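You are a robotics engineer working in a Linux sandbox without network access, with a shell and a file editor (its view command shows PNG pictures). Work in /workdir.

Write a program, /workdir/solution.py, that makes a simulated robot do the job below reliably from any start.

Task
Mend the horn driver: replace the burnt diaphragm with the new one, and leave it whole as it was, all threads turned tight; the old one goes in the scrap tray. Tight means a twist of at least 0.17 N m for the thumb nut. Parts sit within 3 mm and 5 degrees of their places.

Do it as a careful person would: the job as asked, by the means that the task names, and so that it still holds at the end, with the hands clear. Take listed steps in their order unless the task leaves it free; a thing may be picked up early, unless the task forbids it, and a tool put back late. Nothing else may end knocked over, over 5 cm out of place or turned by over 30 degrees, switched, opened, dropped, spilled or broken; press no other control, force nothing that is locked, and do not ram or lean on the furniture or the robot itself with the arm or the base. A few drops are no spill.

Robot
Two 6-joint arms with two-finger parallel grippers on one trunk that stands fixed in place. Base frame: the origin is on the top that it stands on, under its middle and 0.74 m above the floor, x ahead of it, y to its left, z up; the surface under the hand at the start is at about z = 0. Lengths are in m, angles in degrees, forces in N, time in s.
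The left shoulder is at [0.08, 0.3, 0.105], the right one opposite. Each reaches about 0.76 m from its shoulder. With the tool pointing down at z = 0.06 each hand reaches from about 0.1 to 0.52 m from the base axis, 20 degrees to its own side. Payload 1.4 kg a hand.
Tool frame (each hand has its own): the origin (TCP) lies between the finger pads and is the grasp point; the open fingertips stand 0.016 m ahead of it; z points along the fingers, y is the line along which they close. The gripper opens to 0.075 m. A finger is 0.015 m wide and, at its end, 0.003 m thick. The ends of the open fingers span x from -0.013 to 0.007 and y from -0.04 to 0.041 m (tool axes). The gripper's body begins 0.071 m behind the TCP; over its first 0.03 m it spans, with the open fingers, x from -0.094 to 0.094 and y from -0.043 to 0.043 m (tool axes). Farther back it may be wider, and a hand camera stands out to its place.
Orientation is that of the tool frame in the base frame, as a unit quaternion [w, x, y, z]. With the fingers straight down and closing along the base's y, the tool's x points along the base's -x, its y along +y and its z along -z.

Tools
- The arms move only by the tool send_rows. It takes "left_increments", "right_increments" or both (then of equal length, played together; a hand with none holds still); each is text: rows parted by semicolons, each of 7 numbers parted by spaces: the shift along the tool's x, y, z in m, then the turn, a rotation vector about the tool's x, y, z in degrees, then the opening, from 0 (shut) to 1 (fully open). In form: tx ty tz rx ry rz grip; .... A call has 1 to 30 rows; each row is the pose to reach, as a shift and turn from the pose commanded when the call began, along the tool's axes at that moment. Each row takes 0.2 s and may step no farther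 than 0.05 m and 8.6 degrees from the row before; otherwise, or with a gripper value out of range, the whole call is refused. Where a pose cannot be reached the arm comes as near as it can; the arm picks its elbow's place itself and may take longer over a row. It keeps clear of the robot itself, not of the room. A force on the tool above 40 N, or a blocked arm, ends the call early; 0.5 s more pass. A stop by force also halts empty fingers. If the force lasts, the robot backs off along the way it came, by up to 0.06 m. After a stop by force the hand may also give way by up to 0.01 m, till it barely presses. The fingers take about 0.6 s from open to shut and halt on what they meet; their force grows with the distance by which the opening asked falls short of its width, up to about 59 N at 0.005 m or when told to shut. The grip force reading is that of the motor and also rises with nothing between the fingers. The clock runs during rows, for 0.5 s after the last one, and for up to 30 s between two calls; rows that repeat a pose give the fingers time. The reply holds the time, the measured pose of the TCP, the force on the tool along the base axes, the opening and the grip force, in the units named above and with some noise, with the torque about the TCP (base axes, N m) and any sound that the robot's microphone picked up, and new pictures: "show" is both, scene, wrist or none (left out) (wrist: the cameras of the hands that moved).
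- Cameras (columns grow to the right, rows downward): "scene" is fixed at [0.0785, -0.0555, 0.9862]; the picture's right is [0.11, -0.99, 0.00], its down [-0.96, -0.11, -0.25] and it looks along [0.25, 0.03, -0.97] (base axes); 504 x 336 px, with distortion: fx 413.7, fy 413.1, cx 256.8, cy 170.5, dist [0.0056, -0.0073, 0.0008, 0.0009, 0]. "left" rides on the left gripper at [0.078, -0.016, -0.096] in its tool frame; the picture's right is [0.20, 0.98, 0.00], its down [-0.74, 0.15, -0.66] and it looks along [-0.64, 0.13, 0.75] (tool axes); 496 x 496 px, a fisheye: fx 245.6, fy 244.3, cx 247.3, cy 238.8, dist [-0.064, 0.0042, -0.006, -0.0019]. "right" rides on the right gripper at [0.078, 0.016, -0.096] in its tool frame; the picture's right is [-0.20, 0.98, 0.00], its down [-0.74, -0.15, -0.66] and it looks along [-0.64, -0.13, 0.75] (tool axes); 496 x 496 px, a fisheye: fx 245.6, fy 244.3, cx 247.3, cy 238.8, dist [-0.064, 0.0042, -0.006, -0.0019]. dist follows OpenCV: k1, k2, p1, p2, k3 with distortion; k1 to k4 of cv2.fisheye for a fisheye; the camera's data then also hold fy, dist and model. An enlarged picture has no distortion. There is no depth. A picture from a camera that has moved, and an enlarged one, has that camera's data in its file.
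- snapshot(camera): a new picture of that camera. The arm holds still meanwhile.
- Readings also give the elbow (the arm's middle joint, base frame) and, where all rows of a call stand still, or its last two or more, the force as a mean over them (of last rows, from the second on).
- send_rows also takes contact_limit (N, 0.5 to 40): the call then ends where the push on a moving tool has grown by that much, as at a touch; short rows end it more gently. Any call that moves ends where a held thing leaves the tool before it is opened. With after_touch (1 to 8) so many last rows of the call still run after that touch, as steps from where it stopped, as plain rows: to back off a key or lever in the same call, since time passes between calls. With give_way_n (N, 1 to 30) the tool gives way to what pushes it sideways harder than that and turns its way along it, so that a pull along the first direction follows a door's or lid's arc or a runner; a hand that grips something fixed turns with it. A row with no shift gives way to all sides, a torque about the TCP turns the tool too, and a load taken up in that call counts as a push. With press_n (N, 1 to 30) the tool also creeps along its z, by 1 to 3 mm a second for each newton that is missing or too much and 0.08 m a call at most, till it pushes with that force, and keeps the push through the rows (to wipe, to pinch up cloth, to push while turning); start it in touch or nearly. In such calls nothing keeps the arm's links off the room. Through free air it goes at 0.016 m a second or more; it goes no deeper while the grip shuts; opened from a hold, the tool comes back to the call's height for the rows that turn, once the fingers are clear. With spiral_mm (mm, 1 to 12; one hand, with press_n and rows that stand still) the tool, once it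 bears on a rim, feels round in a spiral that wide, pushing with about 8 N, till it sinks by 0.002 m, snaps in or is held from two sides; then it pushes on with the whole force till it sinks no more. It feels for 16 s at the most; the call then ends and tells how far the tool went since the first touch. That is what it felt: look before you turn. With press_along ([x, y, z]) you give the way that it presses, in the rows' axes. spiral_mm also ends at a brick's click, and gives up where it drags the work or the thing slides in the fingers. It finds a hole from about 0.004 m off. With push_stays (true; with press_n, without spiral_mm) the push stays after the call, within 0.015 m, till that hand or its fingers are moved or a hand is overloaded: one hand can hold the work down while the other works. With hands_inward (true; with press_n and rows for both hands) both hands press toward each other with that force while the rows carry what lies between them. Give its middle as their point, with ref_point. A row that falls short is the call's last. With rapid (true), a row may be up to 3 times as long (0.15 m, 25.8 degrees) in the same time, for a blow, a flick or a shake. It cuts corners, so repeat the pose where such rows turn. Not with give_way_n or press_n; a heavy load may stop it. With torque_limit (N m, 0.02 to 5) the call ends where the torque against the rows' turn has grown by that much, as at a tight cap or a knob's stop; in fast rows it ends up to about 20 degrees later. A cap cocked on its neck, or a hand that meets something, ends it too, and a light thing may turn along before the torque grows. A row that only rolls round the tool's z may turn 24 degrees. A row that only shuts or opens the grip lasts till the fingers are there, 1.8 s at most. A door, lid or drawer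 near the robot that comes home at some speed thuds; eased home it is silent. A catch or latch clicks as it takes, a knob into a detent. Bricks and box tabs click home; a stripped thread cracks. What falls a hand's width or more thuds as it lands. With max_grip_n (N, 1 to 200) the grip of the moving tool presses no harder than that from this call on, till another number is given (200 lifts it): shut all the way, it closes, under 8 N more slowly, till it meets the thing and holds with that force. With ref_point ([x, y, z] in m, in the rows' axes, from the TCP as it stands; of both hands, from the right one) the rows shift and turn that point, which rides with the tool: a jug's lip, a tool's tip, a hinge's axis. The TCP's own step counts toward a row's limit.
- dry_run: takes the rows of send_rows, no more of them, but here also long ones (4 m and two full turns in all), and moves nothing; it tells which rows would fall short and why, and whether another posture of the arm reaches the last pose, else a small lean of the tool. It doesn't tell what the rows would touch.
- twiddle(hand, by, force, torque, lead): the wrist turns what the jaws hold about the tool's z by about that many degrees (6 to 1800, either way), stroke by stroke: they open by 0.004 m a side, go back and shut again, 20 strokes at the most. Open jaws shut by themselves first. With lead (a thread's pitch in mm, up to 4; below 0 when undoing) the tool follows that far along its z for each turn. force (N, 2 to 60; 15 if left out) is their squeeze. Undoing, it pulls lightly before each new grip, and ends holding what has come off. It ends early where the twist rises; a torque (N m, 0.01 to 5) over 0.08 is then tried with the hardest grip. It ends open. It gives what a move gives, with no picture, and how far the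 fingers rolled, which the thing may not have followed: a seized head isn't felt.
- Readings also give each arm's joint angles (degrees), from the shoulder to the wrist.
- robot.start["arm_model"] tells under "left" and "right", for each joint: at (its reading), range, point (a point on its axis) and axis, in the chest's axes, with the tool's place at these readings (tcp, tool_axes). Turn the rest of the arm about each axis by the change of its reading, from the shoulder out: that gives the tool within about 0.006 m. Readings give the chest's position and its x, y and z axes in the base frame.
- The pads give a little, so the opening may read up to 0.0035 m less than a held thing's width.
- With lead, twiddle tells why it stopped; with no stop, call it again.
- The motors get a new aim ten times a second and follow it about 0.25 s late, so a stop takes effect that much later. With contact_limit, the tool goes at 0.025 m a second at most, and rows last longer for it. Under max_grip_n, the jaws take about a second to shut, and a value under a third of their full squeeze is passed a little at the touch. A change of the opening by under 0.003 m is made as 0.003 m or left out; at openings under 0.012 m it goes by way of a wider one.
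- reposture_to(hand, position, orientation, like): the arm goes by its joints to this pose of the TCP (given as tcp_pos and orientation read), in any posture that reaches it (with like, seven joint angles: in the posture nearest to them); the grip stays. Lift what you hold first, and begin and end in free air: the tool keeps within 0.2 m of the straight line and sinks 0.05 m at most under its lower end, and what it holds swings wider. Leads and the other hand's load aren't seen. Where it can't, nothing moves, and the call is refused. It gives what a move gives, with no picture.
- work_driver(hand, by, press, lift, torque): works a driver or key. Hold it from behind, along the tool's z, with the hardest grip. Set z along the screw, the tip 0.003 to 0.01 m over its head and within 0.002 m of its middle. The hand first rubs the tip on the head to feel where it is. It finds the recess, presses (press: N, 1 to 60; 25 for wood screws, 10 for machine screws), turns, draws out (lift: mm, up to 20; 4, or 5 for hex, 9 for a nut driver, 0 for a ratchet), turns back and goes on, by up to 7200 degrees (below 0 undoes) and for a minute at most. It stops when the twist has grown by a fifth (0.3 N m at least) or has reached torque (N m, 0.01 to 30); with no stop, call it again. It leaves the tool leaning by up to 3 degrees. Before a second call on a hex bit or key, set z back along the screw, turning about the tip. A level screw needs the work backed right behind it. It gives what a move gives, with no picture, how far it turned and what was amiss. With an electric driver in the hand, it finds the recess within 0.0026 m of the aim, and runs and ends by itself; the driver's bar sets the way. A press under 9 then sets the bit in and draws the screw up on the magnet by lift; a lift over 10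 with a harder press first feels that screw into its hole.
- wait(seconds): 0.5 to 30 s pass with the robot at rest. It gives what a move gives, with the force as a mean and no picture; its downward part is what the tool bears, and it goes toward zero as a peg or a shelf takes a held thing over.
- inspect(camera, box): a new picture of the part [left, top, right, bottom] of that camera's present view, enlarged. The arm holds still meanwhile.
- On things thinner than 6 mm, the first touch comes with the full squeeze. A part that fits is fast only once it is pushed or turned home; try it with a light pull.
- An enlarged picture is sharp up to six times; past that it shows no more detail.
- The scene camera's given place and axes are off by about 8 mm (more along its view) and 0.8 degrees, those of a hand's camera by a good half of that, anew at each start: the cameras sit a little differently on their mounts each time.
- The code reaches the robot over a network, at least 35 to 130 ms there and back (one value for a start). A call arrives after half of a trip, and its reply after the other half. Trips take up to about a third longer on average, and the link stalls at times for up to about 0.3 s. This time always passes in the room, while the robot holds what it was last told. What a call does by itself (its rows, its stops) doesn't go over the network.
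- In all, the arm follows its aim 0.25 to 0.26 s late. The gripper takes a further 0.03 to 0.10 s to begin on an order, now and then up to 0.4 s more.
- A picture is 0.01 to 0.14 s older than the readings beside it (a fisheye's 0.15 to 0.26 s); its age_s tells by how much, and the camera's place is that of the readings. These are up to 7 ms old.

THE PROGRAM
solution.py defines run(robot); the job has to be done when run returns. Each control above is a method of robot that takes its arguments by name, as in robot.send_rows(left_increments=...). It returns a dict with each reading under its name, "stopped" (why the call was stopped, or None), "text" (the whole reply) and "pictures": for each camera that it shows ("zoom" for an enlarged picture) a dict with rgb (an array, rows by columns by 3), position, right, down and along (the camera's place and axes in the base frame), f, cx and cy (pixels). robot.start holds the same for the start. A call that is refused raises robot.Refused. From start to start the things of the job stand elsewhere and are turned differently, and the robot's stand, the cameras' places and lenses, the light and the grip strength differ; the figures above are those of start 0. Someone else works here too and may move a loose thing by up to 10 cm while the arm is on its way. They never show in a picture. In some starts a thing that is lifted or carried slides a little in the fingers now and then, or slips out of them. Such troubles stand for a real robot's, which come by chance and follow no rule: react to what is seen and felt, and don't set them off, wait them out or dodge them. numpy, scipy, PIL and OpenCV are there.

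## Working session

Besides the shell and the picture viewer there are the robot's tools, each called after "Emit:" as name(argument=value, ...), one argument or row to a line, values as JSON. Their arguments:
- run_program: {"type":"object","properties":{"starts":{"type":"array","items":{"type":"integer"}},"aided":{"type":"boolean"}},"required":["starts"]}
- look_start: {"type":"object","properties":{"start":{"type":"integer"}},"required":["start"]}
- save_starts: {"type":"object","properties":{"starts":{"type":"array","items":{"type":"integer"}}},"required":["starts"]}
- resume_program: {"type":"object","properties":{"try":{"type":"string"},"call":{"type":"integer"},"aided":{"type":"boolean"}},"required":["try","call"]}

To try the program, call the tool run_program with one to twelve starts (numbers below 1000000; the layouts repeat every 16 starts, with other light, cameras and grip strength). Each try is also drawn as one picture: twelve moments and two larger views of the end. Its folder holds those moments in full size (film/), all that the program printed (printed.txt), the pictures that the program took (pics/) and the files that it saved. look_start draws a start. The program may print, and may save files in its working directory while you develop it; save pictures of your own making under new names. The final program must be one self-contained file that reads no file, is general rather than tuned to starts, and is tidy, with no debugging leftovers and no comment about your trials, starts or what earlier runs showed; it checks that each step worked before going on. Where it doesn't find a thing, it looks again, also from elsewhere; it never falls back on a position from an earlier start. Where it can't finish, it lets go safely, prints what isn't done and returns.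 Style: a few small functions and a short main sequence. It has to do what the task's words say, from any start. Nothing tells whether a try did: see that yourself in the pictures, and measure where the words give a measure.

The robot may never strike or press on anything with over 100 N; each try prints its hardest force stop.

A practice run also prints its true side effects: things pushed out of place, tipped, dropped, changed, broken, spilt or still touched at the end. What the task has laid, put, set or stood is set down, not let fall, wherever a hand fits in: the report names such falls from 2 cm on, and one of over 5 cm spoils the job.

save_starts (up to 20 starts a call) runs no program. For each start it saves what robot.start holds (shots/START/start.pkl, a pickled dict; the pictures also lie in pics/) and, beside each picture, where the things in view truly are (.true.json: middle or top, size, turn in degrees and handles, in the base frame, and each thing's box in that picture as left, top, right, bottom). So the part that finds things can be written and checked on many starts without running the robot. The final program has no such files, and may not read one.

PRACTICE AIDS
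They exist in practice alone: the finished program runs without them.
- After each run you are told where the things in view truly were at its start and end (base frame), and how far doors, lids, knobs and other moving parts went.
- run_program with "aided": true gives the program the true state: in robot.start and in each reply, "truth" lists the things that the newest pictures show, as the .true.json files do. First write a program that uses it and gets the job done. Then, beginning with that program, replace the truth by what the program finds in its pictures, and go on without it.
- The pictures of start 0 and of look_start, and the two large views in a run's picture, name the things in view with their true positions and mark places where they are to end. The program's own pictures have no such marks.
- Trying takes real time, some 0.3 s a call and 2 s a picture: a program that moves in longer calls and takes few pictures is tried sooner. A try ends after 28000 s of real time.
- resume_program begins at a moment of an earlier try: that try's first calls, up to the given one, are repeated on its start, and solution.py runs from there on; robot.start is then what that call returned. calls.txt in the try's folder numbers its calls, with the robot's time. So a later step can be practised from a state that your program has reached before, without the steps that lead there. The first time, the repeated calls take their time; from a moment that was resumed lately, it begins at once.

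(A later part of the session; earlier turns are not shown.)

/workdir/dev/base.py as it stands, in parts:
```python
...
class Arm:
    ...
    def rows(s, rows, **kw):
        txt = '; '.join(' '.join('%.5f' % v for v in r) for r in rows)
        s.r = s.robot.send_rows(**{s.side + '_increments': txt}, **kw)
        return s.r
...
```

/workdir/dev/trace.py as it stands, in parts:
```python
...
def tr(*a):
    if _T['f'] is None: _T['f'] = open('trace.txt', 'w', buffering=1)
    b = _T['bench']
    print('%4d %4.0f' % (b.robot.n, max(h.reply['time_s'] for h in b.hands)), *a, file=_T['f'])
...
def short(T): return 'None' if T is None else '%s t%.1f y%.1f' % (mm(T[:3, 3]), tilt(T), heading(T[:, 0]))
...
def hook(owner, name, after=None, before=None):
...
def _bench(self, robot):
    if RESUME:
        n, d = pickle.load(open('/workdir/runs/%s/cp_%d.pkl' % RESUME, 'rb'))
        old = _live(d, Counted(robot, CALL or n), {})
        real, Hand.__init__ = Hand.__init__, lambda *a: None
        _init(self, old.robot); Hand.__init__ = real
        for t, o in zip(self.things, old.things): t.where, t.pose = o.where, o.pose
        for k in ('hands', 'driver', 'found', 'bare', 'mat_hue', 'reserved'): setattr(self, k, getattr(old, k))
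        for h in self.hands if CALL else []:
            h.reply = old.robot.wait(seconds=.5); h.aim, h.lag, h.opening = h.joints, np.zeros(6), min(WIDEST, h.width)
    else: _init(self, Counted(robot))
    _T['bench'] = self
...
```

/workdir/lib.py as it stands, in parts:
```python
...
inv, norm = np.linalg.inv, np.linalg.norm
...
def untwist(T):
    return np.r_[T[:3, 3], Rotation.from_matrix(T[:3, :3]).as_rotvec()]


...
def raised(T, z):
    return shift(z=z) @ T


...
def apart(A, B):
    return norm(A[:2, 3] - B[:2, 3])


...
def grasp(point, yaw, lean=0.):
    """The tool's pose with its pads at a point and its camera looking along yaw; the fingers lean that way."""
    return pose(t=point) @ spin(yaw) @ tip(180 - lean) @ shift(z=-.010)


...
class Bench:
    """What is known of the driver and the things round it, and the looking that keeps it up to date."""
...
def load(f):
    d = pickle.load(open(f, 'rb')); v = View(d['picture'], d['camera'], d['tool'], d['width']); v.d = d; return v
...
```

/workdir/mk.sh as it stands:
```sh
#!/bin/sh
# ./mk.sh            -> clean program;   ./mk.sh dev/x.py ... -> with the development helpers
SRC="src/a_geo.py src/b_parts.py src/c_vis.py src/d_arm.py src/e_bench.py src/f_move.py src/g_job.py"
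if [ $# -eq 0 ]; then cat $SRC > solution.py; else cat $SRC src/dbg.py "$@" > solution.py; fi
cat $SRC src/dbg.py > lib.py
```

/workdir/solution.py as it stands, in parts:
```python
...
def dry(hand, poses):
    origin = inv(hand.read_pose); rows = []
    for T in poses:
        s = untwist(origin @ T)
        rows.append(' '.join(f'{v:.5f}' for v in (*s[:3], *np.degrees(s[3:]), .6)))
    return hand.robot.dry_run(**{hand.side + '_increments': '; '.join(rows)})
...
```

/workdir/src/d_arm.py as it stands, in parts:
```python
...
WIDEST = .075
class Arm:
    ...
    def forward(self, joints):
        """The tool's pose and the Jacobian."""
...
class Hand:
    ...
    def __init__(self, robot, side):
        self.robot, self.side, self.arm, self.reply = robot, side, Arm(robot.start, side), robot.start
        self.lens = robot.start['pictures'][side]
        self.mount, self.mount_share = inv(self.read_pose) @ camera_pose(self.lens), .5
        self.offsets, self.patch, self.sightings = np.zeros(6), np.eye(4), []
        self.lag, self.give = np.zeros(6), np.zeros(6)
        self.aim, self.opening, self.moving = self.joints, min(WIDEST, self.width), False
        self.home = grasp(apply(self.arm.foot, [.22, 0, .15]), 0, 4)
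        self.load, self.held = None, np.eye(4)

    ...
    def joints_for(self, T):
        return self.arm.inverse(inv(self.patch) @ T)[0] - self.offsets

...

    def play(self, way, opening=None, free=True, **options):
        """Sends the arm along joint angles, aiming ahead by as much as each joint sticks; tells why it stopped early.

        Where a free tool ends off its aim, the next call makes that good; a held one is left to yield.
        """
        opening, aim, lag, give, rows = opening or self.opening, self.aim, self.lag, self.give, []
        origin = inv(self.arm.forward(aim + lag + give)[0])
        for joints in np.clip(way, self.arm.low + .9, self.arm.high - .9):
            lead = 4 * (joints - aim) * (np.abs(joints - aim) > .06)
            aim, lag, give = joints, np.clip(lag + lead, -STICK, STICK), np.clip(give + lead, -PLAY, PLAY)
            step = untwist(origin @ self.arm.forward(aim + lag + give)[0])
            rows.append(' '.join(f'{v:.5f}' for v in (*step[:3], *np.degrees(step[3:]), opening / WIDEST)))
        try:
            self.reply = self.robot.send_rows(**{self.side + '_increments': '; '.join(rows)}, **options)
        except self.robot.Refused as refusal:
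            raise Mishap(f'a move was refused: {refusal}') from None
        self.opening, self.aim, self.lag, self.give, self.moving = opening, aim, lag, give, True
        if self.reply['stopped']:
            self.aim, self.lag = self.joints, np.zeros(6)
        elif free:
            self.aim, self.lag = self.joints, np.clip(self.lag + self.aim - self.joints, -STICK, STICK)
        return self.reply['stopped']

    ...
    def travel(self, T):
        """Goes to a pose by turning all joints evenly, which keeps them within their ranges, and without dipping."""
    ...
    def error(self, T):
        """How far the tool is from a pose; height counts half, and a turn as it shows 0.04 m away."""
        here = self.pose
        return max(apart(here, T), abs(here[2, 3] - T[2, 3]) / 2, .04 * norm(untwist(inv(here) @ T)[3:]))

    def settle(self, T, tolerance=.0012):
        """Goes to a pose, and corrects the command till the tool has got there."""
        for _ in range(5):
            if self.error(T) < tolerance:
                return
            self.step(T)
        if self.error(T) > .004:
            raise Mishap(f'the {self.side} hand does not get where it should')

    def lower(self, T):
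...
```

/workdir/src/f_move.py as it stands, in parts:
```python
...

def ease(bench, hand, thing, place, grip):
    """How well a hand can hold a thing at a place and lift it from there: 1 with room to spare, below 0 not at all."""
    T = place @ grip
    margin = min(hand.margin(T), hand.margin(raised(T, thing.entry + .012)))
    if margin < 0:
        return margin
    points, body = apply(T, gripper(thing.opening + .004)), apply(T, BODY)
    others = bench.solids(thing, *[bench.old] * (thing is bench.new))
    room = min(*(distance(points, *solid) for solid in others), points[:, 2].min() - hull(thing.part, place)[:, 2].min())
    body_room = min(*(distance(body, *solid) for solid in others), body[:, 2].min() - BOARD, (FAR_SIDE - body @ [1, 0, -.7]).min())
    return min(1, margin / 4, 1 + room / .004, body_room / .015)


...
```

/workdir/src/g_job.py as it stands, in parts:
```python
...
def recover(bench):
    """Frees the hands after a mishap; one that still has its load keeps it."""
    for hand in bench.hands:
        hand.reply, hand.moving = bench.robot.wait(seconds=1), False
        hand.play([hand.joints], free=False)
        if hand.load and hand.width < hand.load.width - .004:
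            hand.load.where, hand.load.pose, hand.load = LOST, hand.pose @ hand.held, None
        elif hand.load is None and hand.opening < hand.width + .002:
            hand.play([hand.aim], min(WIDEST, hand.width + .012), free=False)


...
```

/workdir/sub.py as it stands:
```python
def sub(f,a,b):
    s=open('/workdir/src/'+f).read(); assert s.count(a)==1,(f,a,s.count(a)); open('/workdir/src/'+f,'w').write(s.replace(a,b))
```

```bash
cd /workdir && cat > ed3.py <<'E'
from sub import sub
sub('d_arm.py', '''    def play(self, way, opening=None, free=True, **options):
''', '''    def row(self, joints, opening):
        """The row that takes the tool from its present command to these joint angles."""
        step = untwist(inv(self.arm.forward(self.aim + self.lag + self.give)[0]) @ self.arm.forward(joints)[0])
        return ' '.join(f'{v:.5f}' for v in (*step[:3], *np.degrees(step[3:]), opening / WIDEST))

    def play(self, way, opening=None, free=True, **options):
''')
sub('d_arm.py', '''        origin = inv(self.arm.forward(aim + lag + give)[0])
''', '')
sub('d_arm.py', '''            step = untwist(origin @ self.arm.forward(aim + lag + give)[0])
            rows.append(' '.join(f'{v:.5f}' for v in (*step[:3], *np.degrees(step[3:]), opening / WIDEST)))
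''', '''            rows.append(self.row(aim + lag + give, opening))
''')
sub('d_arm.py', "self.load, self.held = None, np.eye(4)", "self.load, self.held, self.blocked = None, np.eye(4), []")
sub('d_arm.py', '''        if self.error(T) > .004:
            raise''', '''        if self.error(T) > .004:
            self.blocked.append(T)
            raise''')
sub('f_move.py', '''def ease(bench, hand, thing, place, grip):
''', '''def allowed(bench, hand, T, opening):
    """Whether a hand may go to a pose: it was not blocked there before, and the robot does not keep it off its own body."""
    if any(apart(T, P) < .02 and norm(untwist(inv(P) @ T)[3:]) < .3 for P in hand.blocked):
        return False
    if min(apart(T, P) for P in (np.eye(4), *(h.arm.foot for h in bench.hands))) > .22:
        return True
    paths = {h: [h.aim, h.joints_for(raised(T, -.005))] if h is hand else [h.joints_for(h.home)] * 2 for h in bench.hands}
    reply = bench.robot.dry_run(**{h.side + '_increments': '; '.join(h.row(joints, opening) for joints in paths[h]) for h in paths})
    return 'no clear posture' not in reply.get(f'{hand.side} hand would fall short', '')


def ease(bench, hand, thing, place, grip):
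''')
sub('f_move.py', '''    return min(1, margin / 4, 1 + room / .004, body_room / .015)
''', '''    merit = min(1, margin / 4, 1 + room / .004, body_room / .015)
    return merit if merit < 0 or allowed(bench, hand, T, thing.opening) else -1
''')
sub('g_job.py', "elif hand.load is None and hand.opening < hand.width + .002:", "elif hand.load is None and hand.opening < hand.width - .001:")
E
python3 ed3.py; cat > dev/x_dry.py <<'E'

def run(robot):
    b = Bench(robot); L, R = b.hands; out = []
    D = pickle.load(open('/workdir/runs/041_start19/dry.pkl', 'rb'))
    for h in b.hands: h.travel(h.home)
    real = robot.dry_run
    def spy(**k):
        r = real(**k); out[-1].append(r['text']); return r
    class P: dry_run = staticmethod(spy)
    b.robot = P
    for phase in range(3):
        if phase == 1: L.travel(grasp([.26, .0, .15], -50, 12))
        if phase == 2: L.travel(L.home); R.travel(grasp([.2, -.05, .14], 140, 8))
        for d in D[phase * 200:phase * 200 + 200]:
            out.append([phase, d]); out[-1].append(allowed(b, b.hands[d[0] == 'right'], raised(d[1], .005), .045))
    pickle.dump(out, open('dry2.pkl', 'wb'))
E
./mk.sh dev/x_dry.py
```

```text
(no output)
```

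Emit:
run_program(
  starts=[19],
  aided=true,
)

```text
start 19: the program ran to its end; ended at 49 s after 534 calls; force stops 0; side effects: none; picture: runs/042_start19/film.png
truly, at the start (base frame, m): horn driver magnet middle [0.325, -0.057, 0.05], turned -110.0 degrees; new diaphragm middle [0.107, 0.147, 0.019], turned -135.0 degrees; back cover middle [0.334, -0.061, 0.078], turned -110.0 degrees; thumb nut middle [0.379, -0.078, 0.086], turned -110.0 degrees; thumb nut middle [0.315, 0.0, 0.086], turned -110.0 degrees; thumb nut middle [0.28, -0.094, 0.086], turned -110.0 degrees; scrap top [0.33, -0.245, 0.016], turned -90.0 degrees; orange band t-shirt middle [0.394, 0.395, 0.04], its own corners (two of the hem, then the upper outer ends) [[0.396, 0.325, 0.001], [0.362, 0.404, 0.002], [0.491, 0.406, 0.001], [0.324, 0.337, 0.001]], the middle of its top edge [0.451, 0.468, 0.009], 16% lying open; scrap tray middle [0.33, -0.245, 0.025], turned -90.0 degrees; yellow patch lead middle [0.391, -0.395, 0.003]; yellow patch plug middle [0.257, -0.381, 0.007], turned -101.0 degrees; green patch lead middle [0.391, -0.46, 0.003]; yellow patch plug middle [0.257, -0.409, 0.007], turned -167.0 degrees; green patch plug middle [0.257, -0.446, 0.007], turned -127.0 degrees; green patch plug middle [0.257, -0.474, 0.007], turned -100.0 degrees; horn driver leaflet middle [0.608, -0.048, 0.133], turned -107.0 degrees
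truly, at the end (base frame, m): horn driver magnet middle [0.325, -0.057, 0.05], turned -110.0 degrees; new diaphragm middle [0.107, 0.147, 0.019], turned -135.0 degrees; back cover middle [0.334, -0.061, 0.078], turned -110.0 degrees; thumb nut middle [0.379, -0.078, 0.086], turned -110.0 degrees; thumb nut middle [0.315, 0.0, 0.086], turned -110.0 degrees; thumb nut middle [0.28, -0.094, 0.086], turned -110.0 degrees; scrap top [0.33, -0.245, 0.016], turned -90.0 degrees; driver board middle [0.27, -0.01, 0.006], turned -90.0 degrees; orange band t-shirt middle [0.394, 0.395, 0.04], its own corners (two of the hem, then the upper outer ends) [[0.396, 0.325, 0.001], [0.362, 0.404, 0.002], [0.491, 0.406, 0.001], [0.324, 0.337, 0.001]], the middle of its top edge [0.451, 0.468, 0.009], 16% lying open; scrap tray middle [0.33, -0.245, 0.025], turned -90.0 degrees; yellow patch plug middle [0.257, -0.381, 0.007], turned -101.0 degrees; yellow patch plug middle [0.257, -0.409, 0.007], turned -167.0 degrees; horn driver leaflet middle [0.608, -0.048, 0.133], turned -107.0 degrees; red patch plug middle [-0.083, 0.431, 0.007], turned -100.0 degrees; yellow patch lead middle [0.391, -0.395, 0.003]; green patch plug middle [0.257, -0.446, 0.007], turned -127.0 degrees
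```

```bash
cd /workdir && cat > t65.py <<'E'
import pickle,collections,re,sys
O=pickle.load(open(sys.argv[1],'rb'))
c=collections.Counter()
for o in O:
    d=o[1]; lab='ok' if 'every' in d[4] else 'blocked' if 'no clear' in d[4] else 'path'
    c[(o[0],d[0],lab,o[-1])]+=1
for k in sorted(c): print(k,c[k])
n=0
for o in O:
    d=o[1]
    if (('every' in d[4]) != o[-1]) and ('no clear' in d[4] or 'every' in d[4]) and n<14:
        n+=1; print(o[0],d[0],d[1][:3,3].round(3),round(d[2]),round(d[3]),o[-1],'|',d[4][30:130],'|',o[2][:260] if len(o)>3 else '')
E
python3 t65.py runs/042_start19/dry2.pkl
```

```text
(0, 'left', 'blocked', False) 24
(0, 'left', 'ok', True) 71
(0, 'left', 'path', True) 5
(0, 'right', 'blocked', False) 22
(0, 'right', 'blocked', True) 3
(0, 'right', 'ok', False) 1
(0, 'right', 'ok', True) 73
(0, 'right', 'path', True) 1
(1, 'left', 'blocked', False) 18
(1, 'left', 'blocked', True) 6
(1, 'left', 'ok', True) 73
(1, 'left', 'path', True) 3
(1, 'right', 'blocked', False) 28
(1, 'right', 'blocked', True) 4
(1, 'right', 'ok', True) 67
(1, 'right', 'path', True) 1
(2, 'left', 'blocked', False) 20
(2, 'left', 'blocked', True) 2
(2, 'left', 'ok', False) 1
(2, 'left', 'ok', True) 76
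(2, 'left', 'path', True) 1
(2, 'right', 'blocked', False) 17
(2, 'right', 'blocked', True) 3
(2, 'right', 'ok', True) 78
(2, 'right', 'path', False) 1
(2, 'right', 'path', True) 1
0 right [ 0.16  -0.212  0.054] 79 3 True | ow 7 (row 7: the arm would meet the robot's body; short by 0.004 m and 0.0 degrees; no clear posture | every row is in reach
0 right [0.107 0.05  0.031] 109 7 True | ow 4, 5, 6, 7 (row 4: joint 6 at its end (1 is at the shoulder); short by 0.055 m and 120.0 degrees; | right hand would fall short: row 2 (row 2: joint 6 at its end (1 is at the shoulder); short by 0.224 m and 92.0 degrees; another posture of the arm reaches the last pose)
0 right [ 0.084 -0.162  0.076] -84 30 False |  | right hand would fall short: row 2 (row 2: the arm would meet the robot's body; short by 0.005 m and 1.0 degrees; no clear posture reaches the last pose from here; it does with the tool turned by [-13.0, 1.0, -7.0] degrees about the base axes)
0 right [ 0.147 -0.217  0.089] 61 13 True | ow 7 (row 7: the arm would meet the robot's body; short by 0.004 m and 0.0 degrees; no clear posture | every row is in reach
1 left [0.11  0.204 0.047] 20 -28 True | w 7 (row 7: the arm would meet the robot's body; short by 0.003 m and 1.0 degrees; no clear posture  | every row is in reach
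1 right [0.042 0.157 0.077] 99 5 True | ow 4, 5, 6, 7 (row 4: joint 4 at its end (1 is at the shoulder); short by 0.136 m and 219.0 degrees; | right hand would fall short: row 2 (row 2: joint 6 at its end (1 is at the shoulder); short by 0.31 m and 101.0 degrees; another posture of the arm reaches the last pose)
1 right [0.056 0.148 0.046] 40 25 True | ow 7 (row 7: the arm would meet the robot's body; short by 0.007 m and 0.0 degrees; no clear posture | every row is in reach
1 right [ 0.13  -0.08   0.083] 69 -33 True | ow 7 (row 7: the arm would meet the robot's body; short by 0.008 m and 1.0 degrees; no clear posture | every row is in reach
1 left [ 0.049 -0.04   0.102] -90 29 True | w 4, 5, 6, 7 (row 4: joint 4 at its end (1 is at the shoulder); short by 0.075 m and 171.0 degrees;  | every row is in reach
1 right [ 0.123 -0.201  0.102] -78 9 True | ow 7 (row 7: the arm would meet the robot's body; short by 0.003 m and 1.0 degrees; no clear posture | every row is in reach
1 left [0.104 0.087 0.09 ] -79 -19 True | w 7 (row 7: the arm would meet the robot's body; short by 0.009 m and 0.0 degrees; no clear posture  | every row is in reach
1 left [0.15  0.212 0.087] 109 1 True | w 7 (row 7: the arm would meet the robot's body; short by 0.014 m and 2.0 degrees; no clear posture  | every row is in reach
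1 left [0.166 0.232 0.063] -61 11 True | w 7 (row 7: the arm would meet the robot's body; short by 0.012 m and 0.0 degrees; no clear posture  | every row is in reach
1 left [0.19  0.182 0.032] -22 10 True | w 7 (row 7: the arm would meet the robot's body; short by 0.011 m and 0.0 degrees; no clear posture  | every row is in reach
```

```bash
cd /workdir && python3 - <<'E'
from sub import sub
sub('f_move.py', "[h.aim, h.joints_for(raised(T, -.005))] if h is hand else [h.joints_for(h.home)] * 2 for", "[h.aim] + [h.joints_for(raised(T, z)) for z in (.02, -.005)] if h is hand else [h.joints_for(h.home)] * 3 for")
E
./mk.sh dev/x_dry.py
```

```text
(no output)
```

Emit:
resume_program(
  try="042_start19",
  call=0,
  aided=true,
)

```text
refused: call: 1 to 534 in that try
```

Emit:
run_program(
  starts=[19],
  aided=true,
)

```text
start 19: the program ran to its end; ended at 50 s after 534 calls; force stops 0; side effects: none; picture: runs/043_start19/film.png
truly, at the start (base frame, m): horn driver magnet middle [0.325, -0.057, 0.05], turned -110.0 degrees; new diaphragm middle [0.107, 0.147, 0.019], turned -135.0 degrees; back cover middle [0.334, -0.061, 0.078], turned -110.0 degrees; thumb nut middle [0.379, -0.078, 0.086], turned -110.0 degrees; thumb nut middle [0.315, 0.0, 0.086], turned -110.0 degrees; thumb nut middle [0.28, -0.094, 0.086], turned -110.0 degrees; scrap top [0.33, -0.245, 0.016], turned -90.0 degrees; orange band t-shirt middle [0.394, 0.395, 0.04], its own corners (two of the hem, then the upper outer ends) [[0.396, 0.325, 0.001], [0.362, 0.404, 0.002], [0.491, 0.406, 0.001], [0.324, 0.337, 0.001]], the middle of its top edge [0.451, 0.468, 0.009], 16% lying open; scrap tray middle [0.33, -0.245, 0.025], turned -90.0 degrees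; yellow patch lead middle [0.391, -0.395, 0.003]; yellow patch plug middle [0.257, -0.381, 0.007], turned -101.0 degrees; green patch lead middle [0.391, -0.46, 0.003]; yellow patch plug middle [0.257, -0.409, 0.007], turned -167.0 degrees; green patch plug middle [0.257, -0.446, 0.007], turned -127.0 degrees; green patch plug middle [0.257, -0.474, 0.007], turned -100.0 degrees; horn driver leaflet middle [0.608, -0.048, 0.133], turned -107.0 degrees
truly, at the end (base frame, m): horn driver magnet middle [0.325, -0.057, 0.05], turned -110.0 degrees; new diaphragm middle [0.107, 0.147, 0.019], turned -135.0 degrees; back cover middle [0.334, -0.061, 0.078], turned -110.0 degrees; thumb nut middle [0.379, -0.078, 0.086], turned -110.0 degrees; thumb nut middle [0.315, 0.0, 0.086], turned -110.0 degrees; thumb nut middle [0.28, -0.094, 0.086], turned -110.0 degrees; scrap top [0.33, -0.245, 0.016], turned -90.0 degrees; driver board middle [0.27, -0.01, 0.006], turned -90.0 degrees; orange band t-shirt middle [0.394, 0.395, 0.04], its own corners (two of the hem, then the upper outer ends) [[0.396, 0.325, 0.001], [0.362, 0.404, 0.002], [0.491, 0.406, 0.001], [0.324, 0.337, 0.001]], the middle of its top edge [0.451, 0.468, 0.009], 16% lying open; scrap tray middle [0.33, -0.245, 0.025], turned -90.0 degrees; yellow patch plug middle [0.257, -0.381, 0.007], turned -101.0 degrees; yellow patch plug middle [0.257, -0.409, 0.007], turned -167.0 degrees; horn driver leaflet middle [0.608, -0.048, 0.133], turned -107.0 degrees; red patch plug middle [-0.083, 0.431, 0.007], turned -100.0 degrees; yellow patch lead middle [0.391, -0.395, 0.003]; green patch plug middle [0.257, -0.446, 0.007], turned -127.0 degrees
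```

```bash
cd /workdir && python3 t65.py $(ls -d runs/04*_start19 | tail -1)/dry2.pkl | cut -c1-330
```

```text
(0, 'left', 'blocked', False) 24
(0, 'left', 'ok', True) 71
(0, 'left', 'path', True) 5
(0, 'right', 'blocked', False) 21
(0, 'right', 'blocked', True) 4
(0, 'right', 'ok', True) 74
(0, 'right', 'path', True) 1
(1, 'left', 'blocked', False) 19
(1, 'left', 'blocked', True) 5
(1, 'left', 'ok', True) 73
(1, 'left', 'path', True) 3
(1, 'right', 'blocked', False) 30
(1, 'right', 'blocked', True) 2
(1, 'right', 'ok', False) 1
(1, 'right', 'ok', True) 66
(1, 'right', 'path', True) 1
(2, 'left', 'blocked', False) 19
(2, 'left', 'blocked', True) 3
(2, 'left', 'ok', False) 1
(2, 'left', 'ok', True) 76
(2, 'left', 'path', True) 1
(2, 'right', 'blocked', False) 18
(2, 'right', 'blocked', True) 2
(2, 'right', 'ok', True) 78
(2, 'right', 'path', False) 1
(2, 'right', 'path', True) 1
0 right [ 0.16  -0.212  0.054] 79 3 True | ow 7 (row 7: the arm would meet the robot's body; short by 0.004 m and 0.0 degrees; no clear posture | every row is in reach
0 right [0.107 0.05  0.031] 109 7 True | ow 4, 5, 6, 7 (row 4: joint 6 at its end (1 is at the shoulder); short by 0.055 m and 120.0 degrees; | right hand would fall short: row 2, 3 (row 2: joint 6 at its end (1 is at the shoulder); short by 0.221 m and 92.0 degrees; another posture of the arm reaches the last pose)
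0 right [ 0.122 -0.143  0.028] 104 3 True | ow 7 (row 7: the arm would meet the robot's body; short by 0.005 m and 0.0 degrees; no clear posture | every row is in reach
0 right [ 0.147 -0.217  0.089] 61 13 True | ow 7 (row 7: the arm would meet the robot's body; short by 0.004 m and 0.0 degrees; no clear posture | every row is in reach
1 left [0.11  0.204 0.047] 20 -28 True | w 7 (row 7: the arm would meet the robot's body; short by 0.003 m and 1.0 degrees; no clear posture  | every row is in reach
1 right [0.042 0.157 0.077] 99 5 True | ow 4, 5, 6, 7 (row 4: joint 4 at its end (1 is at the shoulder); short by 0.136 m and 219.0 degrees; | right hand would fall short: row 2, 3 (row 2: joint 6 at its end (1 is at the shoulder); short by 0.309 m and 101.0 degrees; another posture of the arm reaches the last pose)
1 left [ 0.049 -0.04   0.102] -90 29 True | w 4, 5, 6, 7 (row 4: joint 4 at its end (1 is at the shoulder); short by 0.075 m and 171.0 degrees;  | every row is in reach
1 right [ 0.123 -0.201  0.102] -78 9 True | ow 7 (row 7: the arm would meet the robot's body; short by 0.003 m and 1.0 degrees; no clear posture | every row is in reach
1 left [0.104 0.087 0.09 ] -79 -19 True | w 7 (row 7: the arm would meet the robot's body; short by 0.009 m and 0.0 degrees; no clear posture  | every row is in reach
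1 left [0.15  0.212 0.087] 109 1 True | w 7 (row 7: the arm would meet the robot's body; short by 0.014 m and 2.0 degrees; no clear posture  | every row is in reach
1 right [0.204 0.167 0.107] -46 21 False |  | right hand would fall short: row 2 (row 2: joint 4 at its end (1 is at the shoulder); short by 0.005 m and 0.0 degrees; no clear posture reaches the last pose from here; it does with the tool turned by [14.0, -5.0, 4.0] degrees about the base axes)
1 left [0.19  0.182 0.032] -22 10 True | w 7 (row 7: the arm would meet the robot's body; short by 0.011 m and 0.0 degrees; no clear posture  | every row is in reach
2 left [0.099 0.17  0.058] 57 3 True | w 7 (row 7: the arm would meet the robot's body; short by 0.007 m and 0.0 degrees; no clear posture  | every row is in reach
2 left [ 0.094 -0.1    0.11 ] 101 12 False |  | left hand would fall short: row 2 (row 2: joint 4 at its end (1 is at the shoulder); short by 0.013 m and 1.0 degrees; no clear posture reaches the last pose from here; it does with the tool turned by [-14.0, -4.0, -3.0] degrees about the base axes)
```

```bash
cd /workdir && python3 - <<'E'
from sub import sub
sub('f_move.py', "[h.aim] + [h.joints_for(raised(T, z)) for z in (.02, -.005)] if h is hand else [h.joints_for(h.home)] * 3 for", "[h.aim, h.joints_for(raised(T, -.01))] if h is hand else [h.joints_for(h.home)] * 2 for")
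E
cat >> dev/trace.py <<'E'
hook(globals(), 'allowed', lambda r, p, b, h, T, o: r or tr('  barred', h.side[0], short(T)))
E
sed -i "s/for k in ('hands', 'driver', 'found', 'bare', 'mat_hue', 'reserved'): setattr(self, k, getattr(old, k))/&\n        for h in self.hands: h.blocked = getattr(h, 'blocked', [])/" dev/trace.py; ./mk.sh dev/trace.py
```

```text
(no output)
```

Emit:
run_program(
  starts=[19,17,20,21,23,24,25,26],
)

```text
start 19: the program ran to its end; ended at 1127 s after 989 calls; force stops 0; side effects: none; picture: runs/044_start19/film.png
truly, at the start (base frame, m): horn driver magnet middle [0.325, -0.057, 0.05], turned -110.0 degrees; new diaphragm middle [0.107, 0.147, 0.019], turned -135.0 degrees; back cover middle [0.334, -0.061, 0.078], turned -110.0 degrees; thumb nut middle [0.379, -0.078, 0.086], turned -110.0 degrees; thumb nut middle [0.315, 0.0, 0.086], turned -110.0 degrees; thumb nut middle [0.28, -0.094, 0.086], turned -110.0 degrees; scrap top [0.33, -0.245, 0.016], turned -90.0 degrees; orange band t-shirt middle [0.394, 0.395, 0.04], its own corners (two of the hem, then the upper outer ends) [[0.396, 0.325, 0.001], [0.362, 0.404, 0.002], [0.491, 0.406, 0.001], [0.324, 0.337, 0.001]], the middle of its top edge [0.451, 0.468, 0.009], 16% lying open; scrap tray middle [0.33, -0.245, 0.025], turned -90.0 degrees; yellow patch lead middle [0.391, -0.395, 0.003]; yellow patch plug middle [0.257, -0.381, 0.007], turned -101.0 degrees; green patch lead middle [0.391, -0.46, 0.003]; yellow patch plug middle [0.257, -0.409, 0.007], turned -167.0 degrees; green patch plug middle [0.257, -0.446, 0.007], turned -127.0 degrees; green patch plug middle [0.257, -0.474, 0.007], turned -100.0 degrees; horn driver leaflet middle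 [0.608, -0.048, 0.133], turned -107.0 degrees
truly, at the end (base frame, m): horn driver magnet middle [0.324, -0.058, 0.05], turned -111.0 degrees; new diaphragm middle [0.324, -0.057, 0.069], turned -146.0 degrees; back cover middle [0.333, -0.061, 0.078], turned -111.0 degrees; thumb nut middle [0.379, -0.078, 0.086], turned -66.0 degrees; thumb nut middle [0.315, 0.0, 0.086], turned -80.0 degrees; thumb nut middle [0.279, -0.094, 0.086], turned -45.0 degrees; burnt diaphragm middle [0.331, -0.248, 0.027], turned -140.0 degrees; scrap top [0.33, -0.245, 0.016], turned -90.0 degrees; scrap tray middle [0.33, -0.245, 0.025], turned -90.0 degrees; yellow patch plug middle [0.257, -0.381, 0.007], turned -101.0 degrees; yellow patch plug middle [0.257, -0.409, 0.007], turned -167.0 degrees; orange band t-shirt middle [0.394, 0.395, 0.04], its own corners (two of the hem, then the upper outer ends) [[0.396, 0.325, 0.001], [0.362, 0.404, 0.002], [0.491, 0.406, 0.001], [0.324, 0.337, 0.001]], the middle of its top edge [0.451, 0.468, 0.009], 16% lying open; green patch plug middle [0.257, -0.446, 0.007], turned -127.0 degrees; yellow patch lead middle [0.391, -0.395, 0.003]; green patch plug middle [0.257, -0.474, 0.007], turned -100.0 degrees; green patch lead middle [0.391, -0.46, 0.003]
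The driver is mended.

start 17: the program ran to its end; ended at 489 s after 346 calls; force stops 0; side effects: none; picture: runs/044_start17/film.png
truly, at the start (base frame, m): horn driver magnet middle [0.297, -0.009, 0.05], turned -125.0 degrees; new diaphragm middle [0.122, 0.143, 0.023], turned -55.0 degrees; back cover middle [0.304, -0.014, 0.078], turned -125.0 degrees; thumb nut middle [0.344, -0.042, 0.086], turned -125.0 degrees; thumb nut middle [0.302, 0.049, 0.086], turned -125.0 degrees; thumb nut middle [0.244, -0.033, 0.086], turned -125.0 degrees; scrap top [0.33, -0.245, 0.016], turned -90.0 degrees; orange band t-shirt middle [0.394, 0.395, 0.04], its own corners (two of the hem, then the upper outer ends) [[0.396, 0.325, 0.001], [0.362, 0.404, 0.002], [0.491, 0.406, 0.001], [0.324, 0.337, 0.001]], the middle of its top edge [0.451, 0.468, 0.009], 16% lying open; scrap tray middle [0.33, -0.245, 0.025], turned -90.0 degrees; yellow patch lead middle [0.391, -0.395, 0.003]; yellow patch plug middle [0.257, -0.381, 0.007], turned -101.0 degrees; green patch lead middle [0.391, -0.46, 0.003]; yellow patch plug middle [0.257, -0.409, 0.007], turned -167.0 degrees; green patch plug middle [0.257, -0.446, 0.007], turned -127.0 degrees; green patch plug middle [0.257, -0.474, 0.007], turned -100.0 degrees; horn driver leaflet middle [0.612, -0.06, 0.133], turned -74.0 degrees
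truly, at the end (base frame, m): horn driver magnet middle [0.296, -0.009, 0.05], turned -125.0 degrees; new diaphragm middle [0.122, 0.143, 0.023], turned -55.0 degrees; back cover middle [0.305, -0.015, 0.078], turned -125.0 degrees; thumb nut middle [0.234, -0.162, 0.022], turned 151.0 degrees; thumb nut middle [0.181, 0.087, 0.022], turned 93.0 degrees; thumb nut middle [0.243, -0.034, 0.092], turned 19.0 degrees; scrap top [0.33, -0.245, 0.016], turned -90.0 degrees; scrap tray middle [0.33, -0.245, 0.025], turned -90.0 degrees; yellow patch plug middle [0.257, -0.381, 0.007], turned -101.0 degrees; yellow patch plug middle [0.257, -0.409, 0.007], turned -167.0 degrees; orange band t-shirt middle [0.394, 0.395, 0.04], its own corners (two of the hem, then the upper outer ends) [[0.396, 0.325, 0.001], [0.362, 0.404, 0.002], [0.491, 0.406, 0.001], [0.324, 0.337, 0.001]], the middle of its top edge [0.451, 0.468, 0.009], 16% lying open; green patch plug middle [0.257, -0.446, 0.007], turned -127.0 degrees; yellow patch lead middle [0.391, -0.395, 0.003]; green patch plug middle [0.257, -0.474, 0.007], turned -100.0 degrees; green patch lead middle [0.391, -0.46, 0.003]; blue patch lead middle [0.05, -0.465, 0.003]
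the right hand was stopped: stopped in row 11 (right hand): the held thing left the tool; the commanded pose is now the measured one; trying again
the right hand was stopped: stopped in row 6 (right hand): the held thing left the tool; the commanded pose is now the measured one; trying again
the right hand was stopped: stopped in row 6 (right hand): the held thing left the tool; the commanded pose is now the measured one; trying again
the right hand was stopped: stopped in row 6 (right hand): the held thing left the tool; the commanded pose is now the measured one; trying again
the right hand was stopped: stopped in row 6 (right hand): the held thing left the tool; the commanded pose is now the measured one; trying again
the right hand was stopped: stopped in row 5 (right hand): the held thing left the tool; the commanded pose is now the measured one; trying again
the right hand was stopped: stopped in row 6 (right hand): the held thing left the tool; the commanded pose is now the measured one; trying again
the right hand was stopped: stopped in row 6 (right hand): the held thing left the tool; the commanded pose is now the measured one; giving up
Not done: take off the thumb nut 3; take off the back cover; scrap the burnt diaphragm; put on the new diaphragm; put on the back cover; tighten the thumb nut 1; tighten the thumb nut 2; tighten the thumb nut 3; see that the burnt diaphragm is still in the tray

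start 20: the program ran to its end; ended at 1178 s after 738 calls; force stops 0; side effects: none; picture: runs/044_start20/film.png
truly, at the start (base frame, m): horn driver magnet middle [0.214, -0.059, 0.05], turned -95.0 degrees; new diaphragm middle [0.104, 0.101, 0.018], turned -71.0 degrees; back cover middle [0.223, -0.059, 0.078], turned -95.0 degrees; thumb nut middle [0.272, -0.063, 0.086], turned -95.0 degrees; thumb nut middle [0.189, -0.006, 0.086], turned -95.0 degrees; thumb nut middle [0.181, -0.106, 0.086], turned -95.0 degrees; scrap top [0.33, -0.245, 0.016], turned -90.0 degrees; orange band t-shirt middle [0.394, 0.395, 0.04], its own corners (two of the hem, then the upper outer ends) [[0.396, 0.325, 0.001], [0.362, 0.404, 0.002], [0.491, 0.406, 0.001], [0.324, 0.337, 0.001]], the middle of its top edge [0.451, 0.468, 0.009], 16% lying open; scrap tray middle [0.33, -0.245, 0.025], turned -90.0 degrees; yellow patch lead middle [0.391, -0.395, 0.003]; yellow patch plug middle [0.257, -0.381, 0.007], turned -101.0 degrees; green patch lead middle [0.391, -0.46, 0.003]; yellow patch plug middle [0.257, -0.409, 0.007], turned -167.0 degrees; green patch plug middle [0.257, -0.446, 0.007], turned -127.0 degrees; green patch plug middle [0.257, -0.474, 0.007], turned -100.0 degrees; horn driver leaflet middle [0.602, -0.134, 0.133], turned -91.0 degrees
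truly, at the end (base frame, m): horn driver magnet middle [0.213, -0.059, 0.05], turned -95.0 degrees; new diaphragm middle [0.213, -0.058, 0.069], turned -86.0 degrees; back cover middle [0.222, -0.059, 0.078], turned -96.0 degrees; thumb nut middle [0.271, -0.064, 0.086], turned -39.0 degrees; thumb nut middle [0.189, -0.006, 0.086], turned -19.0 degrees; thumb nut middle [0.18, -0.106, 0.086], turned -13.0 degrees; burnt diaphragm middle [0.338, -0.25, 0.027], turned -139.0 degrees; scrap top [0.33, -0.245, 0.016], turned -90.0 degrees; scrap tray middle [0.33, -0.245, 0.025], turned -90.0 degrees; yellow patch plug middle [0.257, -0.381, 0.007], turned -101.0 degrees; yellow patch plug middle [0.257, -0.409, 0.007], turned -167.0 degrees; orange band t-shirt middle [0.394, 0.395, 0.04], its own corners (two of the hem, then the upper outer ends) [[0.396, 0.325, 0.001], [0.362, 0.404, 0.002], [0.491, 0.406, 0.001], [0.324, 0.337, 0.001]], the middle of its top edge [0.451, 0.468, 0.009], 16% lying open; green patch plug middle [0.257, -0.446, 0.007], turned -127.0 degrees; green patch plug middle [0.257, -0.474, 0.007], turned -100.0 degrees; yellow patch lead middle [0.391, -0.395, 0.003]; green patch lead middle [0.391, -0.46, 0.003]
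The driver is mended.

start 21: the program ran to its end; ended at 1143 s after 739 calls; force stops 0; side effects: none; picture: runs/044_start21/film.png
truly, at the start (base frame, m): horn driver magnet middle [0.227, -0.053, 0.05], turned -79.0 degrees; new diaphragm middle [0.114, 0.085, 0.021], turned 94.0 degrees; back cover middle [0.237, -0.051, 0.078], turned -79.0 degrees; thumb nut middle [0.284, -0.042, 0.086], turned -79.0 degrees; thumb nut middle [0.19, -0.009, 0.086], turned -79.0 degrees; thumb nut middle [0.208, -0.107, 0.086], turned -79.0 degrees; scrap top [0.33, -0.245, 0.016], turned -90.0 degrees; orange band t-shirt middle [0.394, 0.395, 0.04], its own corners (two of the hem, then the upper outer ends) [[0.396, 0.325, 0.002], [0.362, 0.404, 0.002], [0.491, 0.406, 0.001], [0.324, 0.337, 0.001]], the middle of its top edge [0.451, 0.468, 0.009], 16% lying open; scrap tray middle [0.33, -0.245, 0.025], turned -90.0 degrees; yellow patch lead middle [0.391, -0.395, 0.003]; yellow patch plug middle [0.257, -0.381, 0.007], turned -101.0 degrees; green patch lead middle [0.391, -0.46, 0.003]; yellow patch plug middle [0.257, -0.409, 0.007], turned -167.0 degrees; horn driver leaflet middle [0.557, -0.13, 0.133], turned -95.0 degrees; green patch plug middle [0.257, -0.446, 0.007], turned -127.0 degrees; green patch plug middle [0.257, -0.474, 0.007], turned -100.0 degrees
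truly, at the end (base frame, m): horn driver magnet middle [0.227, -0.054, 0.05], turned -80.0 degrees; back cover middle [0.235, -0.052, 0.078], turned -80.0 degrees; thumb nut middle [0.284, -0.043, 0.086], turned -176.0 degrees; thumb nut middle [0.19, -0.009, 0.086], turned -17.0 degrees; thumb nut middle [0.207, -0.108, 0.086], turned -175.0 degrees; burnt diaphragm middle [0.329, -0.247, 0.027], turned -124.0 degrees; scrap top [0.33, -0.245, 0.016], turned -90.0 degrees; scrap tray middle [0.33, -0.245, 0.025], turned -90.0 degrees; yellow patch plug middle [0.257, -0.381, 0.007], turned -101.0 degrees; orange band t-shirt middle [0.394, 0.395, 0.04], its own corners (two of the hem, then the upper outer ends) [[0.396, 0.325, 0.001], [0.362, 0.404, 0.002], [0.491, 0.406, 0.001], [0.324, 0.337, 0.001]], the middle of its top edge [0.451, 0.468, 0.009], 16% lying open; yellow patch plug middle [0.257, -0.409, 0.007], turned -167.0 degrees; green patch plug middle [0.257, -0.446, 0.007], turned -127.0 degrees; yellow patch lead middle [0.391, -0.395, 0.003]; green patch plug middle [0.257, -0.474, 0.007], turned -100.0 degrees; green patch lead middle [0.391, -0.46, 0.003]; blue patch lead middle [0.05, -0.465, 0.003]
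the thumb nut 2 is not where it was; trying again
The driver is mended.

start 23: the program ran to its end; ended at 1068 s after 779 calls; force stops 0; side effects: none; picture: runs/044_start23/film.png
truly, at the start (base frame, m): horn driver magnet middle [0.345, -0.029, 0.05], turned -91.0 degrees; new diaphragm middle [0.165, 0.049, 0.021], turned -110.0 degrees; back cover middle [0.354, -0.029, 0.078], turned -91.0 degrees; thumb nut middle [0.403, -0.03, 0.086], turned -91.0 degrees; thumb nut middle [0.317, 0.022, 0.086], turned -91.0 degrees; thumb nut middle [0.315, -0.079, 0.086], turned -91.0 degrees; scrap top [0.38, -0.245, 0.016], turned -90.0 degrees; scrap tray middle [0.38, -0.245, 0.025], turned -90.0 degrees; orange band t-shirt middle [0.444, 0.395, 0.04], its own corners (two of the hem, then the upper outer ends) [[0.446, 0.325, 0.001], [0.412, 0.404, 0.002], [0.541, 0.406, 0.001], [0.374, 0.337, 0.001]], the middle of its top edge [0.501, 0.468, 0.009], 16% lying open; yellow patch lead middle [0.441, -0.395, 0.003]; yellow patch plug middle [0.307, -0.381, 0.007], turned -101.0 degrees; yellow patch plug middle [0.307, -0.409, 0.007], turned -167.0 degrees; green patch plug middle [0.307, -0.446, 0.007], turned -127.0 degrees; green patch lead middle [0.441, -0.46, 0.003]; green patch plug middle [0.307, -0.474, 0.007], turned -100.0 degrees; driver board middle [0.32, -0.01, 0.006], turned -90.0 degrees
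truly, at the end (base frame, m): horn driver magnet middle [0.345, -0.029, 0.05], turned -91.0 degrees; back cover middle [0.355, -0.03, 0.078], turned -91.0 degrees; thumb nut middle [0.43, 0.031, 0.024], turned 128.0 degrees; thumb nut middle [0.254, 0.143, 0.022], turned 4.0 degrees; thumb nut middle [0.198, -0.121, 0.022], turned -155.0 degrees; burnt diaphragm middle [0.385, -0.247, 0.027], turned -125.0 degrees; scrap top [0.38, -0.245, 0.016], turned -90.0 degrees; yellow patch plug middle [0.307, -0.381, 0.007], turned -101.0 degrees; yellow patch plug middle [0.307, -0.409, 0.007], turned -167.0 degrees; scrap tray middle [0.38, -0.245, 0.025], turned -90.0 degrees; green patch plug middle [0.307, -0.446, 0.007], turned -127.0 degrees; green patch plug middle [0.307, -0.474, 0.007], turned -100.0 degrees; orange band t-shirt middle [0.444, 0.395, 0.04], its own corners (two of the hem, then the upper outer ends) [[0.446, 0.325, 0.001], [0.412, 0.404, 0.002], [0.541, 0.406, 0.001], [0.374, 0.337, 0.001]], the middle of its top edge [0.501, 0.468, 0.009], 16% lying open; yellow patch lead middle [0.441, -0.395, 0.003]; blue patch lead middle [0.1, -0.465, 0.003]; green patch lead middle [0.441, -0.46, 0.003]
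the thumb nut 1 is not where it was; trying again
the thumb nut 1 is nowhere to be seen; trying again
no hand can take the thumb nut 1; trying again
no hand can take the thumb nut 1; trying again
no hand can take the thumb nut 1; trying again
no hand can take the thumb nut 1; trying again
no hand can take the thumb nut 1; trying again
no hand can take the thumb nut 1; giving up
Not done: tighten the thumb nut 1; tighten the thumb nut 2; tighten the thumb nut 3; see that the burnt diaphragm is still in the tray

start 24: the program ran to its end; ended at 1135 s after 860 calls; force stops 0; side effects: none; picture: runs/044_start24/film.png
truly, at the start (base frame, m): horn driver magnet middle [0.328, -0.04, 0.05], turned -124.0 degrees; new diaphragm middle [0.169, 0.026, 0.023], turned -166.0 degrees; back cover middle [0.336, -0.045, 0.078], turned -124.0 degrees; thumb nut middle [0.377, -0.073, 0.086], turned -124.0 degrees; thumb nut middle [0.332, 0.018, 0.086], turned -124.0 degrees; thumb nut middle [0.276, -0.066, 0.086], turned -124.0 degrees; scrap top [0.334, -0.279, 0.016], turned -90.0 degrees; scrap tray middle [0.334, -0.279, 0.025], turned -90.0 degrees; orange band t-shirt middle [0.394, 0.395, 0.04], its own corners (two of the hem, then the upper outer ends) [[0.396, 0.325, 0.001], [0.362, 0.404, 0.002], [0.491, 0.406, 0.001], [0.324, 0.337, 0.001]], the middle of its top edge [0.451, 0.468, 0.009], 16% lying open; yellow patch lead middle [0.391, -0.395, 0.003]; yellow patch plug middle [0.257, -0.381, 0.007], turned -101.0 degrees; green patch lead middle [0.391, -0.46, 0.003]; yellow patch plug middle [0.257, -0.409, 0.007], turned -167.0 degrees; green patch plug middle [0.257, -0.446, 0.007], turned -127.0 degrees; green patch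 plug middle [0.257, -0.474, 0.007], turned -100.0 degrees; driver board middle [0.273, -0.044, 0.006], turned -90.0 degrees
truly, at the end (base frame, m): horn driver magnet middle [0.327, -0.04, 0.05], turned -124.0 degrees; new diaphragm middle [0.327, -0.04, 0.069], turned 167.0 degrees; back cover middle [0.334, -0.045, 0.078], turned -125.0 degrees; thumb nut middle [0.375, -0.073, 0.086], turned -55.0 degrees; thumb nut middle [0.331, 0.018, 0.086], turned 136.0 degrees; thumb nut middle [0.275, -0.065, 0.086], turned 135.0 degrees; burnt diaphragm middle [0.334, -0.282, 0.027], turned 172.0 degrees; scrap top [0.334, -0.279, 0.016], turned -90.0 degrees; scrap tray middle [0.334, -0.279, 0.025], turned -90.0 degrees; yellow patch plug middle [0.257, -0.381, 0.007], turned -101.0 degrees; yellow patch plug middle [0.257, -0.409, 0.007], turned -167.0 degrees; orange band t-shirt middle [0.394, 0.395, 0.04], its own corners (two of the hem, then the upper outer ends) [[0.396, 0.325, 0.001], [0.362, 0.404, 0.002], [0.491, 0.406, 0.001], [0.324, 0.337, 0.001]], the middle of its top edge [0.451, 0.468, 0.009], 16% lying open; green patch plug middle [0.257, -0.446, 0.007], turned -127.0 degrees; green patch plug middle [0.257, -0.474, 0.007], turned -100.0 degrees; yellow patch lead middle [0.391, -0.395, 0.003]; green patch lead middle [0.391, -0.46, 0.003]
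The driver is mended.

start 25: the program ran to its end; ended at 1140 s after 797 calls; force stops 0; side effects: none; picture: runs/044_start25/film.png
truly, at the start (base frame, m): horn driver magnet middle [0.33, 0.036, 0.05], turned -106.0 degrees; new diaphragm middle [0.124, -0.071, 0.021], turned -104.0 degrees; back cover middle [0.339, 0.034, 0.078], turned -106.0 degrees; thumb nut middle [0.386, 0.02, 0.086], turned -106.0 degrees; thumb nut middle [0.316, 0.092, 0.086], turned -106.0 degrees; thumb nut middle [0.289, -0.004, 0.086], turned -106.0 degrees; scrap top [0.34, -0.249, 0.016], turned -89.0 degrees; orange band t-shirt middle [0.394, 0.395, 0.04], its own corners (two of the hem, then the upper outer ends) [[0.396, 0.325, 0.001], [0.362, 0.404, 0.002], [0.491, 0.406, 0.001], [0.324, 0.337, 0.001]], the middle of its top edge [0.451, 0.468, 0.009], 16% lying open; scrap tray middle [0.34, -0.249, 0.025], turned -89.0 degrees; yellow patch lead middle [0.391, -0.395, 0.003]; yellow patch plug middle [0.257, -0.381, 0.007], turned -101.0 degrees; green patch lead middle [0.391, -0.46, 0.003]; yellow patch plug middle [0.257, -0.409, 0.007], turned -167.0 degrees; green patch plug middle [0.257, -0.446, 0.007], turned -127.0 degrees; green patch plug middle [0.257, -0.474, 0.007], turned -100.0 degrees; horn driver leaflet middle [0.584, -0.114, 0.133], turned -100.0 degrees
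truly, at the end (base frame, m): horn driver magnet middle [0.329, 0.037, 0.05], turned -106.0 degrees; new diaphragm middle [0.329, 0.036, 0.069], turned -21.0 degrees; back cover middle [0.338, 0.035, 0.078], turned -106.0 degrees; thumb nut middle [0.385, 0.021, 0.086], turned -38.0 degrees; thumb nut middle [0.315, 0.093, 0.086], turned -36.0 degrees; thumb nut middle [0.288, -0.004, 0.086], turned -37.0 degrees; burnt diaphragm middle [0.343, -0.249, 0.027], turned -146.0 degrees; scrap top [0.34, -0.248, 0.016], turned -89.0 degrees; scrap tray middle [0.34, -0.248, 0.025], turned -89.0 degrees; yellow patch plug middle [0.257, -0.381, 0.007], turned -101.0 degrees; yellow patch plug middle [0.257, -0.409, 0.007], turned -167.0 degrees; orange band t-shirt middle [0.394, 0.395, 0.04], its own corners (two of the hem, then the upper outer ends) [[0.396, 0.325, 0.001], [0.362, 0.404, 0.002], [0.491, 0.406, 0.001], [0.324, 0.337, 0.001]], the middle of its top edge [0.451, 0.468, 0.009], 16% lying open; green patch plug middle [0.257, -0.446, 0.007], turned -127.0 degrees; yellow patch lead middle [0.391, -0.395, 0.003]; green patch plug middle [0.257, -0.474, 0.007], turned -100.0 degrees; green patch lead middle [0.391, -0.46, 0.003]
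The driver is mended.

start 26: the program ran to its end; ended at 1120 s after 790 calls; force stops 0; side effects: none; picture: runs/044_start26/film.png
truly, at the start (base frame, m): horn driver magnet middle [0.269, 0.002, 0.05], turned -99.0 degrees; new diaphragm middle [0.117, 0.02, 0.021], turned -69.0 degrees; back cover middle [0.278, 0.001, 0.078], turned -99.0 degrees; thumb nut middle [0.326, -0.007, 0.086], turned -99.0 degrees; thumb nut middle [0.247, 0.056, 0.086], turned -99.0 degrees; thumb nut middle [0.233, -0.043, 0.086], turned -99.0 degrees; scrap top [0.33, -0.255, 0.016], turned -90.0 degrees; orange band t-shirt middle [0.394, 0.395, 0.04], its own corners (two of the hem, then the upper outer ends) [[0.396, 0.325, 0.001], [0.362, 0.404, 0.002], [0.491, 0.406, 0.001], [0.324, 0.337, 0.001]], the middle of its top edge [0.451, 0.468, 0.009], 16% lying open; scrap tray middle [0.33, -0.255, 0.025], turned -90.0 degrees; yellow patch lead middle [0.391, -0.395, 0.003]; yellow patch plug middle [0.257, -0.381, 0.007], turned -101.0 degrees; green patch lead middle [0.391, -0.46, 0.003]; yellow patch plug middle [0.257, -0.409, 0.007], turned -167.0 degrees; green patch plug middle [0.257, -0.446, 0.007], turned -127.0 degrees; green patch plug middle [0.257, -0.474, 0.007], turned -100.0 degrees; horn driver leaflet middle [0.582, -0.029, 0.133], turned -93.0 degrees
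truly, at the end (base frame, m): horn driver magnet middle [0.269, 0.002, 0.05], turned -99.0 degrees; new diaphragm middle [0.269, 0.002, 0.069], turned 7.0 degrees; back cover middle [0.278, 0.001, 0.078], turned -100.0 degrees; thumb nut middle [0.326, -0.007, 0.086], turned -38.0 degrees; thumb nut middle [0.248, 0.057, 0.086], turned -91.0 degrees; thumb nut middle [0.232, -0.043, 0.086], turned 13.0 degrees; burnt diaphragm middle [0.335, -0.255, 0.027], turned -145.0 degrees; scrap top [0.33, -0.255, 0.016], turned -91.0 degrees; scrap tray middle [0.33, -0.255, 0.025], turned -91.0 degrees; yellow patch plug middle [0.257, -0.381, 0.007], turned -101.0 degrees; yellow patch plug middle [0.257, -0.409, 0.007], turned -167.0 degrees; orange band t-shirt middle [0.394, 0.395, 0.04], its own corners (two of the hem, then the upper outer ends) [[0.396, 0.325, 0.001], [0.362, 0.404, 0.002], [0.491, 0.406, 0.001], [0.324, 0.337, 0.001]], the middle of its top edge [0.451, 0.468, 0.009], 16% lying open; green patch plug middle [0.257, -0.446, 0.007], turned -127.0 degrees; yellow patch lead middle [0.391, -0.395, 0.003]; green patch plug middle [0.257, -0.474, 0.007], turned -100.0 degrees; green patch lead middle [0.391, -0.46, 0.003]
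The driver is mended.
```

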